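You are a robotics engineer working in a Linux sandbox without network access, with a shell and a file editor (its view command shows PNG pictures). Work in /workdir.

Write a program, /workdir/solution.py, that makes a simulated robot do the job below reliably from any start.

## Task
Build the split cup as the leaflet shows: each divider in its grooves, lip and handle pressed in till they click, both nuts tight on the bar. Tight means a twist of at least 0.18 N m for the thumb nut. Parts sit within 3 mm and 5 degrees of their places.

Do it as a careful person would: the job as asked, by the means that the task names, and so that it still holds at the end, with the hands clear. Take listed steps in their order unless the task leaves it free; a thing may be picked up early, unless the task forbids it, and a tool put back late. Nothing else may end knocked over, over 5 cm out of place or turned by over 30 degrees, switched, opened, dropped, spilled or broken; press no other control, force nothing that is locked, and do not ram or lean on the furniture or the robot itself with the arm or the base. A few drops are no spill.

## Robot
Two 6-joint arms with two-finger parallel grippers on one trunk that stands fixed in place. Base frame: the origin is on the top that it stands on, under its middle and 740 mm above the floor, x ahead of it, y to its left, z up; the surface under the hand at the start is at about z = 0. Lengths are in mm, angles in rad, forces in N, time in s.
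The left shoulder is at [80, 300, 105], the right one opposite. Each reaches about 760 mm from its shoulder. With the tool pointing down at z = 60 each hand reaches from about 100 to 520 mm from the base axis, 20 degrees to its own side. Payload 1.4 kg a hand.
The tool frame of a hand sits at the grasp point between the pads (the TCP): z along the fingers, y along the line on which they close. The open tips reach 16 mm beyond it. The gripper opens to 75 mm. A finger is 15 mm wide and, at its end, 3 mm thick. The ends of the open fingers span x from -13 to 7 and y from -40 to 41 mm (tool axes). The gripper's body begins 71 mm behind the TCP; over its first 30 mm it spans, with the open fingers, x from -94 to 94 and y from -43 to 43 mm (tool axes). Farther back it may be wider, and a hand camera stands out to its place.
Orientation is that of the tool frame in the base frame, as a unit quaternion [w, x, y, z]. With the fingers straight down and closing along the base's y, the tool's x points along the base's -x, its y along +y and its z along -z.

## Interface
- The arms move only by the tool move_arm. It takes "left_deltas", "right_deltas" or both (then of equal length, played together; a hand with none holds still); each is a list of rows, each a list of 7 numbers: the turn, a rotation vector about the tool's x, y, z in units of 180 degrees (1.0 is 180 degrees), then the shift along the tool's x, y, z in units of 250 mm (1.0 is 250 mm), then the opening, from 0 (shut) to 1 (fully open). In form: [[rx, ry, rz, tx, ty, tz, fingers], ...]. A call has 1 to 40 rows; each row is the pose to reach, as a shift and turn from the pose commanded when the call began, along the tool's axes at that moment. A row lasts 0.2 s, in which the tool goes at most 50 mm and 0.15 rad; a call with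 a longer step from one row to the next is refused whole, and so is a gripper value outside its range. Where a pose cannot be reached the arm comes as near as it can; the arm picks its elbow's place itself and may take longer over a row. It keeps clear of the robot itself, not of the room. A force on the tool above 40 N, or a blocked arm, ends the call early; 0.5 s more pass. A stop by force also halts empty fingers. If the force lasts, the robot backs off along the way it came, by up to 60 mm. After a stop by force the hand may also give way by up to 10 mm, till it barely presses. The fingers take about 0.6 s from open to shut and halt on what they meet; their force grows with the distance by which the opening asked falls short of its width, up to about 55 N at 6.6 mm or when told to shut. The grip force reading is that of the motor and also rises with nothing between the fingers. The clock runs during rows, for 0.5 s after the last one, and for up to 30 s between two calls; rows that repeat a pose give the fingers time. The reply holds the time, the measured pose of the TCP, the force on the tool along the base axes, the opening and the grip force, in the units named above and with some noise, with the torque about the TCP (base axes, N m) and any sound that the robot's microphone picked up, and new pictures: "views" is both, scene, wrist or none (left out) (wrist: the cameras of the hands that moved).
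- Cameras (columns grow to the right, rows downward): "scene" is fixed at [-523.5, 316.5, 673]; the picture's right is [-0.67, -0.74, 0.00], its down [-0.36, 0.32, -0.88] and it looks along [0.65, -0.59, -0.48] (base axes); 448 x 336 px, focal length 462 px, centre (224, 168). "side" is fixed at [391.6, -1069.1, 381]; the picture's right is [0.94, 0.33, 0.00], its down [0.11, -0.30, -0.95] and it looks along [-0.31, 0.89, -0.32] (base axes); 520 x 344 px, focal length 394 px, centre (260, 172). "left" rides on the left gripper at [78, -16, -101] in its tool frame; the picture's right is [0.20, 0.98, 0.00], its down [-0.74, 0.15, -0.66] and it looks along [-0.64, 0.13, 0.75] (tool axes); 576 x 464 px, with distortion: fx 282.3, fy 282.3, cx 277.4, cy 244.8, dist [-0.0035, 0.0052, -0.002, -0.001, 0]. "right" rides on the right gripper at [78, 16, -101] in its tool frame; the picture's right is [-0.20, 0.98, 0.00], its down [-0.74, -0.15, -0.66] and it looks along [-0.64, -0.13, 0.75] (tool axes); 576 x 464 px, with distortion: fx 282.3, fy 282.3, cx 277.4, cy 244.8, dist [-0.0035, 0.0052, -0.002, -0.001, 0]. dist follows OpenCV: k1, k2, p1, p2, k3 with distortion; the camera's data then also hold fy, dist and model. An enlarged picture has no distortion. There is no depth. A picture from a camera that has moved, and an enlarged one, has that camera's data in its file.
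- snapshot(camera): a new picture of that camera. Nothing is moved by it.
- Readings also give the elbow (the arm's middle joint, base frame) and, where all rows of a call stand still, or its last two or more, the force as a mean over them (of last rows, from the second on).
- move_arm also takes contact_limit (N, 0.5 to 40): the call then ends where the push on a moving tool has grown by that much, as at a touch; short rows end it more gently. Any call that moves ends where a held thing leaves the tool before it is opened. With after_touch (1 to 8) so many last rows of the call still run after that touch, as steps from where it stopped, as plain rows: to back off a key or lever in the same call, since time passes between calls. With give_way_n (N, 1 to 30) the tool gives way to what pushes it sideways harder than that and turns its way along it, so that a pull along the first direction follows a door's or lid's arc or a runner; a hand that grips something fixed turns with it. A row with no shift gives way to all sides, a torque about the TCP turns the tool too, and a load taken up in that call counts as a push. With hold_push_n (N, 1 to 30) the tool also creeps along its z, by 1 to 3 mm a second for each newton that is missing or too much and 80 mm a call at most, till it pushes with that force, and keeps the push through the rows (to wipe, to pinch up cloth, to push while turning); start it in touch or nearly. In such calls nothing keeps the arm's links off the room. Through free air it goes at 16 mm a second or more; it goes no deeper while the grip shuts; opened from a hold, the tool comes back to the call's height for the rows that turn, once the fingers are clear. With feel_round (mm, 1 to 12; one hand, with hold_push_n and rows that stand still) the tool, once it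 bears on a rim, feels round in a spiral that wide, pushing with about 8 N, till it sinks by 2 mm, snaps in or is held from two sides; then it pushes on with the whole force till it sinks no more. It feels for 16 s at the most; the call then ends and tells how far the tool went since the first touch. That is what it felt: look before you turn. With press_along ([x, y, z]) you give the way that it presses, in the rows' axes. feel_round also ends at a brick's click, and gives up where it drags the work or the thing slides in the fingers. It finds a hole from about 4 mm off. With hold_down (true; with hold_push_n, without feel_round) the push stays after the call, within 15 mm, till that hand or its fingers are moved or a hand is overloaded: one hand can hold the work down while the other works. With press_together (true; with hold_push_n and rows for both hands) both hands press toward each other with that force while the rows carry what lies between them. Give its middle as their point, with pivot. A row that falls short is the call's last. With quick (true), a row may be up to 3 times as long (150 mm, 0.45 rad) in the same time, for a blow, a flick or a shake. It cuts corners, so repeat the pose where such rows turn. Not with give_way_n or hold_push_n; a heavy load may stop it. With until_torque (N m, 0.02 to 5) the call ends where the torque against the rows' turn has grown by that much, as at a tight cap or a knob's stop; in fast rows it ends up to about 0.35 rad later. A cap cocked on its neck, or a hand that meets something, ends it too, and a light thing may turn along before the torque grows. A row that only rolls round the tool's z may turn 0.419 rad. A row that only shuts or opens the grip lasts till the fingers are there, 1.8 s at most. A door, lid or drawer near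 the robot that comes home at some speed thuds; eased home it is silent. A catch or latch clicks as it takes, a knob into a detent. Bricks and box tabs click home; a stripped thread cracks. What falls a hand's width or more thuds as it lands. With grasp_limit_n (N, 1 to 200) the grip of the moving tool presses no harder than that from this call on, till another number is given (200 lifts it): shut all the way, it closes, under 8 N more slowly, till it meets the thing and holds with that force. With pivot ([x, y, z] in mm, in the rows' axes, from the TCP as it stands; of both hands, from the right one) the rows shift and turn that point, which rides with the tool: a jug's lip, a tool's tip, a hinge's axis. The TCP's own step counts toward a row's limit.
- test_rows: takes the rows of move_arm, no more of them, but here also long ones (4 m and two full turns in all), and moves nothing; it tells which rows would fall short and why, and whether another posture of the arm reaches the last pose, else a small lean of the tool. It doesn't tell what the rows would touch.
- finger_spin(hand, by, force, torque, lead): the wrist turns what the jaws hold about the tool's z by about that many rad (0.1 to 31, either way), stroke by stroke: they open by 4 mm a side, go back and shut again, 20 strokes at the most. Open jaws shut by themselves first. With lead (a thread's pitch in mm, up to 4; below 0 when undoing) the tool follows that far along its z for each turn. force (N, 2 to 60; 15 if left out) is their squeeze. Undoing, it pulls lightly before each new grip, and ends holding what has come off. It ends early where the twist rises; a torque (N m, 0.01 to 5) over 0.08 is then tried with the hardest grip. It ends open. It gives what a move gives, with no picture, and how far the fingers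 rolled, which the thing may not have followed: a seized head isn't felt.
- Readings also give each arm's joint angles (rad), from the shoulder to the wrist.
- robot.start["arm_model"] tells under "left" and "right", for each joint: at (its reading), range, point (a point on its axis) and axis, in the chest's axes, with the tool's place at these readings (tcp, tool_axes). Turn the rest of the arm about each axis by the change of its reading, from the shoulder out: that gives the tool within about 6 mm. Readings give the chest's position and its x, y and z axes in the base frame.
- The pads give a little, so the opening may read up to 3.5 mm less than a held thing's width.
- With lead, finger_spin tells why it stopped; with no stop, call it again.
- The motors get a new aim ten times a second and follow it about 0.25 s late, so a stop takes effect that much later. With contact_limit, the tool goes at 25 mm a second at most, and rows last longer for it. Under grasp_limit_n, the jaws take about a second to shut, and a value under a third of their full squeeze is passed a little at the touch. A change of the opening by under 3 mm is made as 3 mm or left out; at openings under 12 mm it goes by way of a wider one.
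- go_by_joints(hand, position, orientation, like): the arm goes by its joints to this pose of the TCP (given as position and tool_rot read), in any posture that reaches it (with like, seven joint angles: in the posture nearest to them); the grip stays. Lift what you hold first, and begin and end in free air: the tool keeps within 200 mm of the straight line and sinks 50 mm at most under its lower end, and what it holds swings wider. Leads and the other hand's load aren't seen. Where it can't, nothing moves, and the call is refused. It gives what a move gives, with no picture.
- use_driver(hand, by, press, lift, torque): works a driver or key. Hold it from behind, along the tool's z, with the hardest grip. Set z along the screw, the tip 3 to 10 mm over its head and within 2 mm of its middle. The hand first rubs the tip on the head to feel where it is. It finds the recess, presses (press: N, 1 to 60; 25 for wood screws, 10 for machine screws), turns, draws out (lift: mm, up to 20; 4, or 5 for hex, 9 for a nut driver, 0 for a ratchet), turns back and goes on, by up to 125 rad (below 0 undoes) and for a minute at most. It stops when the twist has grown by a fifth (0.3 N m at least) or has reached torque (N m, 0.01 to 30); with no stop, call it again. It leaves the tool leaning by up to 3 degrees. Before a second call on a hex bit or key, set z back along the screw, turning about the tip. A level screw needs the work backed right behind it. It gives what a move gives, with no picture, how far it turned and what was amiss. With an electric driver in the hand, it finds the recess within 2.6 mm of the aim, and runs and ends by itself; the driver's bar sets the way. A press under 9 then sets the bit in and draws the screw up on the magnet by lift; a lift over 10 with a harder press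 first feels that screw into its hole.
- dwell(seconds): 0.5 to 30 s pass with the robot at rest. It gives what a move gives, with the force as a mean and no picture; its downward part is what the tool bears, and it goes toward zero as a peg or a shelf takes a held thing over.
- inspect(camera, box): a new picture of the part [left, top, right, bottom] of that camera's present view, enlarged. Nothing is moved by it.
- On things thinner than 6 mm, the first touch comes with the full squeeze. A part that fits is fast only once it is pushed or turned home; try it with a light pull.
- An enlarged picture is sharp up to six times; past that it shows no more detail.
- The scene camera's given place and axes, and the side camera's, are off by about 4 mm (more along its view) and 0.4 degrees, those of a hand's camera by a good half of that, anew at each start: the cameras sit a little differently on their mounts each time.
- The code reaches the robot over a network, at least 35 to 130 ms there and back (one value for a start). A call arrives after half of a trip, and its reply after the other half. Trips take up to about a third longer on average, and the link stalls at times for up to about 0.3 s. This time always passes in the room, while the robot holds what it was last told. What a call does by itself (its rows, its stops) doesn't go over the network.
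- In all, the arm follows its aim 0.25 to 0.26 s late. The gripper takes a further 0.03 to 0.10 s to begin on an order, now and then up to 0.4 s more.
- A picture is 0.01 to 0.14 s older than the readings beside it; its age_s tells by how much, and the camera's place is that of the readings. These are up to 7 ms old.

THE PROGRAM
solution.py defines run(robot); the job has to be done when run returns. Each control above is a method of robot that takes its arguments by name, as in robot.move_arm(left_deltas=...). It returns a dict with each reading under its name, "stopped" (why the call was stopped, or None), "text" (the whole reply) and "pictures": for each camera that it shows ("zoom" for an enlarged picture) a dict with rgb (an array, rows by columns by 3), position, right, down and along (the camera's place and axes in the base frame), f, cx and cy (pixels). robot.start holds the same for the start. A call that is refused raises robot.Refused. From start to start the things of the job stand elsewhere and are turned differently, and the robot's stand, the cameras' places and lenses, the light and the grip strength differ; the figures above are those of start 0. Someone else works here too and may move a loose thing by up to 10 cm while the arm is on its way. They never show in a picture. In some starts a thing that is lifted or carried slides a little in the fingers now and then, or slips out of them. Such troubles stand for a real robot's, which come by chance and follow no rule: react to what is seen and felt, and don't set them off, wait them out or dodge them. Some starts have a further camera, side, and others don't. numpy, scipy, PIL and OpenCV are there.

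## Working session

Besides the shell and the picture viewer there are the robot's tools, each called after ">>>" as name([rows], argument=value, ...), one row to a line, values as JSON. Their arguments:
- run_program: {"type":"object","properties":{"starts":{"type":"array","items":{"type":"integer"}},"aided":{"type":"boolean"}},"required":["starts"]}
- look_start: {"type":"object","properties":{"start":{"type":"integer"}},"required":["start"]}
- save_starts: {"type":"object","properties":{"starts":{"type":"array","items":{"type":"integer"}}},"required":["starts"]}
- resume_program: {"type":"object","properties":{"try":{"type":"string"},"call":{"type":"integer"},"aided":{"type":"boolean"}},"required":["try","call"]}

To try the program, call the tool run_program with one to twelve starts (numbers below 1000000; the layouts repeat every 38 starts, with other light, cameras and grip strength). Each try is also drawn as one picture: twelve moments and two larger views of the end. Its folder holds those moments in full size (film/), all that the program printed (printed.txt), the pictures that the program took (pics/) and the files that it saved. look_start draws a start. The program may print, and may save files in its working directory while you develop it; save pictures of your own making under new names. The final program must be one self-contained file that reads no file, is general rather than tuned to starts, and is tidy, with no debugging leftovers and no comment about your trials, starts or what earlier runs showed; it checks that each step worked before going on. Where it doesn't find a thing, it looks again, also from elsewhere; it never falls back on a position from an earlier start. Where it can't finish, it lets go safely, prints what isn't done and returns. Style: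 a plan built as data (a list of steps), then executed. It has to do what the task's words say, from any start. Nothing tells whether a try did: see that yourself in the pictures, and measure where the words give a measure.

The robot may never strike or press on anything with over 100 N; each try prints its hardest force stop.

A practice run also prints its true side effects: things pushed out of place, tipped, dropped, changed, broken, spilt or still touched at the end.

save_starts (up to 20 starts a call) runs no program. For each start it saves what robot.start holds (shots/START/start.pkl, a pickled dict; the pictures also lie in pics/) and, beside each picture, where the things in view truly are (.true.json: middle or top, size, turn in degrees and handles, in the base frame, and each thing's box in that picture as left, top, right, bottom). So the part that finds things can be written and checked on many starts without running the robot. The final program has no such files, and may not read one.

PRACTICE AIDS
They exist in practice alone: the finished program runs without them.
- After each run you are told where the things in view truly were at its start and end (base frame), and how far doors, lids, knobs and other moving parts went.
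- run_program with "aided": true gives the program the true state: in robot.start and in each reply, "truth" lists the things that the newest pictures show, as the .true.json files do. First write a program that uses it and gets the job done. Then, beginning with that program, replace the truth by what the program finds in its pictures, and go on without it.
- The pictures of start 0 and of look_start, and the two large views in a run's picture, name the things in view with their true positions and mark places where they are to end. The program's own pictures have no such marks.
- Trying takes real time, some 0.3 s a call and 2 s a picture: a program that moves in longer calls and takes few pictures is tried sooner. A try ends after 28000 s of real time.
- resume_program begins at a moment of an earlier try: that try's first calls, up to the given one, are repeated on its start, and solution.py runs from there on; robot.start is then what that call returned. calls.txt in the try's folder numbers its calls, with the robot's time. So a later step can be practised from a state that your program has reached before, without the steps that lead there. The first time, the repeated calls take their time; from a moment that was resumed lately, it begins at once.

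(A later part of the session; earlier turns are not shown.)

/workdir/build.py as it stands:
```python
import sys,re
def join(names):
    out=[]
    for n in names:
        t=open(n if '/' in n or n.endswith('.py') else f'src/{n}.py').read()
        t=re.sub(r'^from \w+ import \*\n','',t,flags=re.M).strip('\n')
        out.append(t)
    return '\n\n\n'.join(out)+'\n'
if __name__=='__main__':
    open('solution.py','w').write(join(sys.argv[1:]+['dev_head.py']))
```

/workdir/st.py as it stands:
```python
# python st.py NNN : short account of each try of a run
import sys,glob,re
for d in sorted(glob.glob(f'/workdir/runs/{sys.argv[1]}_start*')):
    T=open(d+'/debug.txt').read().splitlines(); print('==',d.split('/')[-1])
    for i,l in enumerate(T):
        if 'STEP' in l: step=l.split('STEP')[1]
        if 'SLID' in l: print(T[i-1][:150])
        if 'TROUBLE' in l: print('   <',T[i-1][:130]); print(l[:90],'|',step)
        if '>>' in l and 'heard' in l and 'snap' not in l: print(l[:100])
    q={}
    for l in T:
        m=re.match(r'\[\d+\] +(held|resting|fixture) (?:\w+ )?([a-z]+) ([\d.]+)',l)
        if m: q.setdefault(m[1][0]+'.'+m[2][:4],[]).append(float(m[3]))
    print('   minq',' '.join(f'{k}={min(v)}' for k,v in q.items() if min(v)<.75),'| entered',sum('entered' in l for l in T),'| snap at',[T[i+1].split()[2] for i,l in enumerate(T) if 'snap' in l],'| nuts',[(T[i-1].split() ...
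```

```bash
cd /workdir && python st.py 038 | head -60; python final.py; wc -l solution.py; grep -n "DBG\|open(\|imwrite\|truth" solution.py | head
```

```text
== 038_start405
[467]   held lip 0.95 [ 0.02 -1.56  0.32 -0.05  0.    0.02] slid 0.95 [-0.05 -1.74  0.43 -0.12  0.07  0.03]
   minq f.rack=0.74 | entered 10 | snap at ['19', '19'] | nuts [('10', '-0.87'), ('10', '-0.11')] twist 0.57
== 038_start406
[481]   held handle 0.52 [ 0.38 -0.29 -0.41  0.19 -1.62  0.04] slid 0.86 [ 0.35 -0.63 -4.81 -1.63 -0.88 -0.06]
   < [524]   resting bar 0.36 [47.75 -4.6   0.45 -0.48 -0.06 -0.16]
[524] TROUBLE the bar isn't where it was |  lay the bar over the studs 0
[651]   held nut 0.88 [ 0.01 -0.54 -1.89 -0.06 -0.33  0.01] slid 0.88 [ 0.08  0.02 -2.55  0.48 -0.22  0.11]
   minq h.hand=0.52 r.bar=0.36 | entered 10 | snap at ['19', '19'] | nuts [('10', '-0.82'), ('10', '-0.22')] twist 0.58
== 038_start407
[545]   held handle 0.75 [ 0.33 -0.72 -1.28 -0.03 -1.5  -0.06] slid 0.84 [ 0.46  0.36 -2.77 -0.15 -1.3  -0.  ]
   minq f.rack=0.74 r.divi=0.73 f.cup=0.73 | entered 10 | snap at ['19', '14'] | nuts [('10', '-0.96'), ('10', '-0.33')] twist 0.56
== 038_start408
[559]   held bar 0.8 [-0.13  0.08 -0.07  0.2  -0.23 -0.01] slid 0.89 [ 0.12 -0.02 -2.91  2.83 -0.17 -0.06]
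[640]   held nut 0.87 [-0.1  -1.08 -2.48  0.1  -0.39 -0.01] slid 0.9 [ 0.07  0.11 -3.87  1.61 -0.13  0.05]
   minq f.cup=0.74 | entered 10 | snap at ['19', '19'] | nuts [('10', '-0.73'), ('10', '-0.04')] twist 0.58
== 038_start409
   < [428]   resting bar 0.85 [-15.74  -1.29  -3.84  -1.88  -0.23  -0.04]
[428] TROUBLE the bar isn't where it was |  keep the bar in reach 0
   minq  | entered 10 | snap at ['19', '19'] | nuts [('10', '-0.03'), ('10', '0.03')] twist 0.59
== 038_start410
   minq  | entered 10 | snap at ['14', '19'] | nuts [('10', '-0.63'), ('10', '-0.03')] twist 0.59
== 038_start411
[515]   held bar 0.81 [-0.22 -0.11 -0.18  0.06  0.18 -0.11] slid 0.91 [-0.07 -0.82 -3.02  3.2   0.24 -0.04]
[615]   held nut 0.87 [-0.05 -0.35 -1.54  0.06 -0.14 -0.01] slid 0.9 [ 0.03  0.13 -2.1   0.58 -0.12  0.02]
   minq  | entered 11 | snap at ['19', '19'] | nuts [('10', '-0.62'), ('10', '-0.')] twist 0.57
== 038_start412
   minq  | entered 10 | snap at ['19', '19'] | nuts [('10', '0.02'), ('10', '0.08')] twist 0.59
== 038_start413
[566]   held handle 0.47 [ 0.15 -0.3  -0.36  0.08 -2.18 -0.07] slid 0.86 [ 0.44  1.31 -6.84  0.7  -1.08 -0.  ]
   minq f.cup=0.74 h.hand=0.47 | entered 10 | snap at ['14', '14'] | nuts [('10', '-0.93'), ('10', '-0.04')] twist 0.59
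== 038_start414
[542]   held handle 0.53 [-0.09 -0.14 -0.24  0.05 -1.09 -0.03] slid 0.87 [ 0.03  0.62 -5.19 -0.66 -0.36 -0.07]
[918]   held nut 0.34 [ 0.11 -0.1  -0.04  0.03 -0.06 -0.01] slid 0.9 [ 0.02 -0.15 -7.87  1.51  0.04 -0.05]
   minq f.cup=0.74 h.hand=0.53 h.nut=0.34 | entered 10 | snap at ['19', '19'] | nuts [('10', '-0.75'), ('10', '-0.1')] twist 0.59
== 038_start434
   minq  | entered 10 | snap at ['19', '19'] | nuts [('10', '-0.32'), ('10', '-0.39')] twist 0.58
== 038_start439
   minq f.rack=0.73 r.divi=0.74 f.cup=0.71 r.bar=0.74 | entered 10 | snap at ['19', '14'] | nuts [('10', '-0.29'), ('10', '-1.12')] twist 0.44
never read: [('run', 1829), ('__init__', 110), ('_', 1704)]
twice: [] lines 1836 long []
1836 solution.py
```

```bash
cd /workdir && sed -n 1,520p solution.py
```

```text
"""Builds the split cup: five dividers, the lip, the handle, the bar and two thumb nuts.

The right arm does all of it, by the camera on its hand. Things are found by fitting models of their
edges to its pictures, and the same sightings teach how the hand truly lies against its readings.
PLAN, near the end, lists the steps. Each one checks its own result, and is tried again if that fails.
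"""
from copy import copy
from dataclasses import dataclass, replace
from functools import lru_cache
from itertools import islice, product

import cv2
import numpy as np
from scipy.optimize import least_squares, linear_sum_assignment
from scipy.spatial import ConvexHull, Delaunay, KDTree
from scipy.spatial.transform import Rotation


# ---------------------------------------------------------------- poses (4 x 4, mm)

def turn_matrix(vector):
    return cv2.Rodrigues(np.asarray(vector, float))[0]


def turn_vector(matrix):
    return Rotation.from_matrix(matrix[:3, :3]).as_rotvec()


def pose(shift=(0, 0, 0), axes=None):
    result = np.eye(4)
    result[:3, 3] = shift
    if axes is not None:
        result[:3, :3] = axes[:3, :3]
    return result


def shifted(x=0.0, y=0.0, z=0.0):
    return pose((x, y, z))


def turned(x=0.0, y=0.0, z=0.0):
    """A turn about the origin, as a rotation vector in degrees."""
    return pose(axes=turn_matrix(np.radians([x, y, z])))


def inverse(place):
    return pose(-place[:3, :3].T @ place[:3, 3], place[:3, :3].T)


def apply(place, points):
    return np.asarray(points, float) @ place[:3, :3].T + place[:3, 3]


def nudge(twist):
    """The pose for a shift (mm) and a rotation vector (rad)."""
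    return pose(twist[:3], turn_matrix(twist[3:]))


def twist_of(place):
    return np.r_[place[:3, 3], turn_vector(place)]


def unit(vector):
    vector = np.asarray(vector, float)
    return vector / (np.linalg.norm(vector, axis=-1, keepdims=True) + 1e-12)


def squared_up(axes):
    """The rotation nearest to a matrix of rounded axes."""
    left, _, right = np.linalg.svd(axes)
    return left @ right


def gap_between(here, there):
    """Shift and rotation vector from one pose to another, along the axes both are given in."""
    return np.r_[there[:3, 3] - here[:3, 3], turn_vector(there[:3, :3] @ here[:3, :3].T)]


def swung(place, pivot, vector):
    """A pose turned about a point by a rotation vector (rad)."""
    return pose(pivot, turn_matrix(vector)) @ pose(-np.asarray(pivot)) @ place


def between(here, there, share):
    gap = gap_between(here, there) * share
    return pose(here[:3, 3] + gap[:3], turn_matrix(gap[3:]) @ here[:3, :3])


def heading_of(place):
    """Where a pose's x axis points, seen from above (degrees)."""
    return np.degrees(np.arctan2(place[1, 0], place[0, 0]))


# ---------------------------------------------------------------- kinematics

MOVING_JOINTS = [0, 1, 3, 4, 5, 6]
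WRIST_PITCH = 3
LIMIT_MARGIN = 0.015
DOWN = pose(axes=np.diag([-1.0, 1.0, -1.0]))


def pointing_down(point, heading):
    """The tool upright at a point, its camera looking along the heading (degrees)."""
    return pose(point) @ turned(z=heading) @ DOWN


class Chain:
    """The right arm as its own model describes it. Joints may come as one set or as many."""

    def __init__(self, start):
        model = start["arm_model"]["right"]
        chest = np.round(start["chest position"])
        self.zero = np.array(model["at"])[MOVING_JOINTS]
        self.low, self.high = np.array(model["range"])[MOVING_JOINTS].T
        self.points = np.array(model["point"])[MOVING_JOINTS] + chest
        self.axes = unit(np.array(model["axis"])[MOVING_JOINTS])
        self.home = pose(model["tcp"] + chest, squared_up(np.array(model["tool_axes"]).T))
        self.foot = self.points[0] * [1, 1, 0]
        self.screws = np.zeros((6, 4, 4))
        self.screws[:, :3, :3] = np.cross(np.eye(3), self.axes[:, None])
        self.screws[:, :3, 3] = np.cross(self.points, self.axes)

    def links(self, joints):
        change = (np.asarray(joints) - self.zero)[..., None, None]
        links = np.eye(4) + np.sin(change) * self.screws + (1 - np.cos(change)) * (self.screws @ self.screws)
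        for i in range(1, 6):
            links[..., i, :, :] = links[..., i - 1, :, :] @ links[..., i, :, :]
        return links

    def tool(self, joints):
        return self.links(joints)[..., -1, :, :] @ self.home

    def skeleton(self, joints):
        """A point on each joint's axis, the axes, and the tool's pose."""
        links = self.links(joints)
        points = (links[..., :3, :3] @ self.points[..., None])[..., 0] + links[..., :3, 3]
        axes = (links[..., :3, :3] @ self.axes[..., None])[..., 0]
        return points, axes, links[..., -1, :, :] @ self.home

    def jacobian(self, joints, pivot=(0, 0, 0)):
        points, axes, tool = self.skeleton(joints)
        return np.hstack([np.cross(axes, apply(tool, pivot) - points), axes]).T

    def weight_torques(self, joints):
        """Roughly what each joint bears of the arm's own weight (N m)."""
        points, axes, tool = self.skeleton(joints)
        ends = np.concatenate([points[..., 1:, :], tool[..., None, :3, 3]], axis=-2)
        levers = (points + ends)[..., None, :, :] / 2 - points[..., :, None, :]
        borne = np.triu(np.ones((6, 6))) * [0, 14, 10, 4.5, 4, 7]
        moments = np.cross((levers * borne[..., None]).sum(-2), [0, 0, -1e-3])
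        return (moments * axes).sum(-1)

    def solve(self, target, near, forward=None, pivot=(0, 0, 0), most_pitch=np.inf):
        """Joints near the given ones that give the pose, or None.

        Where the wrist would bend by more than most_pitch, the tool leans about the pivot instead.
        """
        forward = forward or self.tool
        joints = np.array(near, float)
        for _ in range(60):
            gap = gap_between(forward(joints) @ pose(pivot), target @ pose(pivot))
            jacobian, room = self.jacobian(joints, pivot), most_pitch - joints[WRIST_PITCH]
            step = np.linalg.lstsq(jacobian, gap, rcond=None)[0]
            if step[WRIST_PITCH] > room:
                gap -= jacobian[:, WRIST_PITCH] * room
                jacobian[:3, WRIST_PITCH] = 0
                step = np.linalg.lstsq(jacobian, gap, rcond=None)[0]
                step[WRIST_PITCH] = room
            joints += step * 0.4 / max(0.4, np.abs(step).max())
            if np.abs(step).max() < 1e-4:
                return joints
        return None

    def posture_for(self, target):
        """A first guess at the joints for a pose, with the elbow up."""
        bearing = np.radians(self.bearing(target[:3, 3]))
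        roll = bearing - np.arctan2(-target[0, 1], target[1, 1])
        return np.array([bearing, 0.2, 1.7, 1.2, np.pi / 2, (roll + np.pi) % (2 * np.pi) - np.pi])

    def allows(self, joints, margin=LIMIT_MARGIN):
        return joints is not None and bool(np.all((joints > self.low + margin) & (joints < self.high - margin)))

    def bearing(self, point):
        return np.degrees(np.arctan2(point[1] - self.foot[1], point[0] - self.foot[0]))

    def reach(self, point):
        return np.linalg.norm((np.asarray(point) - self.foot)[..., :2], axis=-1)

    def around(self, bearing, reach, height):
        return self.foot + apply(turned(z=bearing), (reach, 0, height))


# ---------------------------------------------------------------- shapes, as their edges


def box(x0, x1, y0, y1, z0, z1):
    return np.array([[x, y, z] for x in (x0, x1) for y in (y0, y1) for z in (z0, z1)], float)


def rounded_box(x0, x1, y0, y1, z0, z1, radius):
    core = box(x0 + radius, x1 - radius, y0 + radius, y1 - radius, z0 + radius, z1 - radius)
    outward = np.sign(core - core.mean(0)) * radius
    return np.vstack([core + outward * np.roll([1, 0.36, 0.36], k) for k in range(3)])


def peg(half_x, half_y, height, taper):
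    """An upright box on the origin whose foot narrows by the taper's x and y over its z."""
    x, y = half_x - taper[0], half_y - taper[1]
    return np.vstack([box(-half_x, half_x, -half_y, half_y, taper[2], height), rectangle(-x, x, -y, y, 0)[:4]])


def prism(outline, x0, x1):
    return np.array([[x, y, z] for x in (x0, x1) for y, z in outline], float)


def ring(radius, z, x=0.0, y=0.0, corners=24, lobe=0.0):
    angle = np.linspace(0, 2 * np.pi, corners + 1)
    radius = radius * (1 + lobe * np.cos(12 * angle))
    return np.c_[x + radius * np.cos(angle), y + radius * np.sin(angle), np.full(corners + 1, z)]


def rectangle(x0, x1, y0, y1, z):
    return np.array([[x0, y0, z], [x1, y0, z], [x1, y1, z], [x0, y1, z], [x0, y0, z]], float)


class Shape:
    """Points along the edges of a rigid thing, and the convex solids that may hide them.

    Sharp solids show their creases and outline, smooth ones their outline only, and blocks
    just hide. Wires are lines that show wherever nothing is in front of them.
    """

    def __init__(self, sharp=(), smooth=(), blocks=(), wires=(), spacing=2.0):
        self.pieces = (sharp, smooth, blocks, wires)
        solids = [*sharp, *smooth, *blocks]
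        self.corners = np.vstack([*solids, *wires])
        self.volumes = []
        edges = [(a, b, np.zeros(3), np.zeros(3), True) for wire in wires for a, b in zip(wire, wire[1:])]
        for index, corners in enumerate(solids):
            hull = ConvexHull(corners)
            distinct = np.unique(hull.equations.round(4), axis=0, return_index=True)[1]
            middle = corners.mean(0)
            self.volumes.append((hull.equations[distinct], middle, np.linalg.norm(corners - middle, axis=1).max()))
            if index < len(sharp) + len(smooth):
                edges += self.hull_edges(hull, index < len(sharp))
        samples = []
        for a, b, left, right, crease in edges:
            count = max(round(np.linalg.norm(b - a) / spacing + 0.2), 4 if crease and left.any() else 0)
            samples += [[*(a + (b - a) * (k + 0.5) / count), *unit(b - a), *left, *right, crease] for k in range(count)]
        samples = np.array(samples).reshape(-1, 13)
        self.points, self.directions, self.left, self.right = np.split(samples[:, :12], 4, axis=1)
        self.crease = samples[:, 12] > 0
        self.middle = (self.points if len(samples) else self.corners).mean(0)

    @staticmethod
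    def hull_edges(hull, sharp):
        normals, edges = hull.equations[:, :3], []
        for face, (triangle, neighbours) in enumerate(zip(hull.simplices, hull.neighbors)):
            for corner, other in enumerate(neighbours):
                bend = normals[face] @ normals[other]
                if other > face and bend < 0.9999:
                    a, b = hull.points[np.delete(triangle, corner)]
                    edges.append((a, b, normals[face], normals[other], sharp and bend < 0.8))
        return edges

    def hides(self, eye, points, margin=-0.03):
        """Which points have one of the solids, grown by the margin, between them and the eye."""
        hidden, rays = np.zeros(len(points), bool), points - eye
        directions = unit(rays)
        for planes, middle, radius in self.volumes:
            offset = middle - eye
            passing = offset @ offset - (directions @ offset) ** 2 < (radius + 2 * max(margin, 0)) ** 2
            near = np.flatnonzero(passing & ~hidden)
            if len(near):
                slope = rays[near] @ planes[:, :3].T
                slope[np.abs(slope) < 1e-9] = 1e-9
                crossing = (margin - planes[:, :3] @ eye - planes[:, 3]) / slope
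                enters = np.where(slope < 0, crossing, 0).max(1).clip(0)
                hidden[near] = enters < np.where(slope > 0, crossing, 1).min(1).clip(None, 1)
        return hidden

    def distance(self, points):
        """About how far points lie outside the solids; below zero inside."""
        return np.min([(points @ planes[:, :3].T + planes[:, 3]).max(1) for planes, _, _ in self.volumes], axis=0)

    def seen_from(self, eye):
        toward = eye - self.points
        left, right = (toward * self.left).sum(1), (toward * self.right).sum(1)
        showing = np.flatnonzero((left * right < 0) | ((left >= 0) & self.crease))
        return showing[~self.hides(eye, self.points[showing])]


def assembled(placed):
    """One shape from pairs of a shape and its place."""
    return Shape(*([apply(place, piece) for shape, place in placed for piece in shape.pieces[kind]]
                   for kind in range(4)))


# ---------------------------------------------------------------- the hand and the things of the job

TIP = 16.5
CAMERA_MOUNT = pose((76.47, 15.91, -99.84), turn_matrix((-0.5148, -0.6328, 1.6895)))

RIM, FLOOR, GROOVE_PITCH = 76.3, 10.3, 19.0
STUD_X, STUD_TOP, POST_TOP = 69.2, 112.6, 92.3
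DIVIDER_SHOULDER, DIVIDER_TOP = 66.0, 82.0
BOARD_TOP, RAIL_TOP = 6.0, 30.0
RACK_SLOTS = (-80, -40, 0, 40, 80)
BAR_HEIGHT, NUT_HEIGHT = 12.0, 15.0


def on_both_fingers(points, opening):
    return [(np.array(points, float) + [0, opening / 2, 0]) * [1, side, 1] for side in (1, -1)]


def finger_outline(opening):
    """The fingers' outline as the hand's camera sees it."""
    outer = [(3.5, 18, -35.8), (3.26, 7.54, -10.5), (2.95, 2.84, 16.2), (3.2, 1.6, 16.5), (2.68, 0, 16.5)]
    inner = [(-8.3, 0, 16.55), (-25.4, 0, -4.8), (-55.7, 2.7, -35.8)] if opening > 45 else []
    return Shape(wires=on_both_fingers(outer + inner, opening), spacing=1.0)


@lru_cache(maxsize=None)
def hand_shape(opening, with_camera=False):
    levels = [(TIP, 3, -8.5, 3), (-10.5, 3.5, -31, 7.6), (-36, 4, -56, 18.5), (-71, 5, -92, 27)]
    corners = [(x, y, z) for z, front, back, thick in levels for x in (front, back) for y in (0, thick)]
    fingers = [piece for first in (0, 4, 8) for piece in on_both_fingers(corners[first:first + 8], opening)]
    return Shape(blocks=[*fingers, box(-94, 8, -45, 45, -180, -68), *[box(8, 98, -12, 42, -125, -82)] * with_camera])


def cup_shape():
    angles = np.linspace(0, 2 * np.pi, 25)
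    wall = [np.array([(r * np.cos(a), r * np.sin(a), z) for z in (BOARD_TOP, RIM)
                      for r, a in ((56.4, a0), (56.4, a1), (58.75, a0), (58.75, (a0 + a1) / 2), (58.75, a1))])
            for a0, a1 in zip(angles - 0.005, angles[1:] + 0.005)]
    sharp = [box(-95, 95, -70, 70, 0, BOARD_TOP), box(-8.4, 8.4, 58, 76, 42.3, 72.1),
             box(-15.5, 15.5, -68.4, -56.6, 46.4, 71.2)]
    smooth, wires = [], [ring(58.8, RIM, corners=96), ring(55.9, RIM, corners=96)]
    blocks = [*wall, np.vstack([ring(57, BOARD_TOP), ring(57, FLOOR)])]
    for side in (1, -1):
        sharp.append(box(side * 58, side * 78.7, -8.8, 8.8, BOARD_TOP, POST_TOP))
        smooth.append(np.vstack([ring(r, z, side * STUD_X, corners=16)
                                 for r, z in ((4, POST_TOP - 1), (4, STUD_TOP - 1), (3, STUD_TOP))]))
        blocks.append(box(side * 66, side * 88, -20, 20, BOARD_TOP, 22))
        for groove in range(-2, 3):
            end = (49.3, 45.5, 33.2)[abs(groove)]
            for x in groove * GROOVE_PITCH + np.array([-4.55, -3.2, 3.2, 4.55]):
                wires.append(np.array([(x, side * end, RIM), (x, side * np.sqrt(55.9 ** 2 - x * x), RIM)]))
    return Shape(sharp, smooth, blocks, wires)


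def rack_shape():
    rails = [box(x + side * 1.4, x + side * 7.8, -25, 25, BOARD_TOP, RAIL_TOP) for x in RACK_SLOTS for side in (1, -1)]
    return Shape([box(-94, 94, -39, 39, 0, BOARD_TOP), *rails])


def stand_shape():
    return Shape([box(-65, 65, -45, 45, 0, BOARD_TOP), box(-46.6, -23.4, -33.7, -10.5, BOARD_TOP, 60.3),
                  box(16.5, 53.5, 0, 16, BOARD_TOP, 43)])


def divider_shape(half_width):
    tab = [(15, DIVIDER_SHOULDER - 1), (15, DIVIDER_TOP - 3), (12, DIVIDER_TOP)]
    return Shape([peg(1.25, half_width, DIVIDER_SHOULDER, (0.6, 3, 6)),
                  prism(tab + [(-y, z) for y, z in tab], -1.25, 1.25)], spacing=1.5)


def lip_shape():
    underside = [(-28.3, 33.9), (-5, 26.9), (8.3, 26.9)]
    wall, floor = underside + [(8.3, 42.4), (-23.6, 42.4)], underside + [(8.3, 28.8), (-27.65, 35.1)]
    return Shape([prism(wall, 17.9, 20.5), prism(wall, -20.5, -17.9), prism(floor, -18.4, 18.4),
                  peg(12, 2, 27.5, (2, 1.2, 4))], spacing=1.2)


def handle_shape():
    return Shape([peg(5, 5, 27, (1.5, 1.5, 4))], spacing=1.2,
                 smooth=[rounded_box(-7.8, 7.8, -7.8, 51.7, 25.7, 39.9, 2.9),
                         rounded_box(-7.8, 7.8, 38, 51.7, -22, 39, 2.9)])


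def bar_shape():
    holes = [ring(4.85, BAR_HEIGHT, y=side * STUD_X) for side in (1, -1)]
    return Shape([box(-10.92, 10.92, -82.8, 82.8, 0, BAR_HEIGHT)], wires=holes, spacing=1.5)


def nut_shape():
    head, hub = np.vstack([ring(14.2, 5), ring(14.2, NUT_HEIGHT - 0.8)]), np.vstack([ring(10, 0), ring(10, 5)])
    rims = [ring(14.8, z, corners=96, lobe=0.034) for z in (5.3, NUT_HEIGHT - 0.8)]
    return Shape(blocks=[head, hub], wires=[*rims, ring(4.3, NUT_HEIGHT)], spacing=1.0)


TRUNK = Shape(smooth=[np.vstack([ring(48, 0), ring(48, 45), ring(30, 95, -5)]),
                      np.vstack([ring(20, 60), ring(20, 400, -90)])], spacing=8)
SHOULDER = Shape(smooth=[np.vstack([ring(66, 0), ring(66, 350)])], spacing=8)
CUP, RACK, STAND = cup_shape(), rack_shape(), stand_shape()
LIP, HANDLE, BAR, NUT = lip_shape(), handle_shape(), bar_shape(), nut_shape()
WIDE, MEDIUM, NARROW = divider_shape(55.3), divider_shape(51.4), divider_shape(39.2)
FULL_RACK = Shape(RACK.pieces[0], blocks=[box(x - 3, x + 3, -half, half, BOARD_TOP, BOARD_TOP + top) for x in RACK_SLOTS
                                          for half, top in ((56, DIVIDER_SHOULDER), (16, DIVIDER_TOP))])
LIP_IN_STAND = shifted(35.06, 8.5, 18.4) @ turned(x=2)
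HANDLE_IN_STAND = shifted(-35, -22.9, 35.2) @ turned(x=-3.06)
FULL_STAND = assembled([(STAND, np.eye(4)), (LIP, LIP_IN_STAND), (HANDLE, HANDLE_IN_STAND)])


# ---------------------------------------------------------------- finding shapes in pictures

EDGE_DIRECTIONS = 8


class Picture:
    """A picture with its lens. Points are given in the camera's axes."""

    def __init__(self, data):
        self.rgb = np.ascontiguousarray(data["rgb"], np.uint8)
        self.size = np.array(self.rgb.shape[1::-1])
        self.focal = np.array([data["f"], data.get("fy", data["f"])])
        self.centre = np.array([data["cx"], data["cy"]]) - 0.5
        self.distortion = data.get("dist")
        self.tones = cv2.GaussianBlur(20 * np.sqrt(self.rgb.astype(np.float32) + 10), (0, 0), 0.6)
        self.soft = cv2.blur(self.rgb, (7, 7))
        self.slopes = slope_tensor(self.tones)
        self.grain = max(1.5, 1.8 * np.sqrt(np.quantile(self.slopes[::4, ::4, ::2].sum(-1), 0.35)))

    def project(self, points):
        flat = points[..., :2] / np.maximum(points[..., 2:], 1)
        if self.distortion is not None:
            k1, k2, p1, p2, k3 = self.distortion
            x, y = flat[..., 0].clip(-2, 2), flat[..., 1].clip(-2, 2)
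            r = x * x + y * y
            flat = flat * (1 + r * (k1 + r * (k2 + r * k3)))[..., None] + np.stack(
                [2 * p1 * x * y + p2 * (r + 2 * x * x), p1 * (r + 2 * y * y) + 2 * p2 * x * y], -1)
        return flat * self.focal + self.centre

    def ray(self, pixel):
        return unit(np.r_[(np.asarray(pixel) - self.centre) / self.focal, 1])

    def holds(self, points, border=3):
        pixels = self.project(points)
        return (points[..., 2] > 20) & ((pixels > border) & (pixels < self.size - 1 - border)).all(-1)

    def nearest_edges(self, pixels, normals, reach):
        """How far along each normal the likeliest edge lies (pixels), and whether there is one."""
        steps = np.arange(-np.ceil(2.5 * reach) - 1, np.ceil(2.5 * reach) + 2)
        slopes = sample(self.slopes, pixels[:, None] + steps[:, None] * normals[:, None])
        across, along = slopes_for(slopes, normals[:, :1], normals[:, 1:])
        inner = across[:, 1:-1]
        peaks = (inner >= across[:, :-2]) & (inner > across[:, 2:]) & (inner > self.grain)
        peaks &= inner > 1.7 * along[:, 1:-1]
        best = (peaks * np.sqrt(inner) * np.exp(-0.5 * (steps[1:-1] / reach) ** 2)).argmax(1)
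        rows = np.arange(len(best))
        before, top, after = (across[rows, best + k] for k in range(3))
        fraction = 0.5 * (before - after) / np.minimum(before - 2 * top + after, -1e-6)
        return steps[best + 1] + fraction.clip(-0.5, 0.5), peaks[rows, best]


def sample(image, pixels):
    return cv2.remap(image, pixels.astype(np.float32), None, cv2.INTER_LINEAR, borderMode=cv2.BORDER_REPLICATE)


def slope_tensor(tones):
    x, y = cv2.Sobel(tones, -1, 1, 0) / 8, cv2.Sobel(tones, -1, 0, 1) / 8
    return np.dstack([(x * x).sum(-1), (x * y).sum(-1), (y * y).sum(-1)])


def slopes_for(tensor, x, y):
    """The change of colour along a direction, and at right angles to it."""
    across = tensor[..., 0] * x * x + 2 * tensor[..., 1] * x * y + tensor[..., 2] * y * y
    return np.sqrt(across.clip(0)), np.sqrt((tensor[..., 0] + tensor[..., 2] - across).clip(0))


def edge_maps(tensor, strong):
    """For each direction of the normal, how clearly an edge runs near each pixel (0 to 1)."""
    maps = []
    for angle in np.arange(EDGE_DIRECTIONS) * np.pi / EDGE_DIRECTIONS:
        across, along = slopes_for(tensor, float(np.cos(angle)), float(np.sin(angle)))
        clear = ((across - 1.5 * along) / (across + strong)).clip(0).astype(np.float32)
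        maps.append(cv2.GaussianBlur(cv2.dilate(clear, np.ones((2, 2), np.uint8)), (0, 0), 1.0))
    return maps


def direction_index(normals):
    return np.round(np.arctan2(normals[:, 1], normals[:, 0]) / np.pi * EDGE_DIRECTIONS).astype(int) % EDGE_DIRECTIONS


@dataclass
class Match:
    """Where a shape was found, and what share of its edges in view showed there."""
    place: np.ndarray
    quality: float = 0.0
    length: int = 0

    def evidence(self):
        return (self.quality - 0.4) * self.length


def best_of(matches):
    return max(matches, key=lambda match: match.quality)


@dataclass
class View:
    """Pictures taken from one pose of the hand. Blockers are pairs of a shape and its place."""
    pictures: list
    joints: np.ndarray
    opening: float
    hand: np.ndarray = None
    camera: np.ndarray = None
    own_fingers_hide: bool = True
    maps: list = None

    def unblocked(self, points, blockers=()):
        clear = np.ones(len(points), bool)
        grown = [(shape, place, 0.3) for shape, place in blockers]
        if self.own_fingers_hide:
            grown.append((hand_shape(round(self.opening)), self.hand, 0.8))
        for shape, place, margin in grown:
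            into = inverse(place)
            clear[clear] = ~shape.hides(apply(into, self.camera[:3, 3]), apply(into, points[clear]), margin)
        return clear
```

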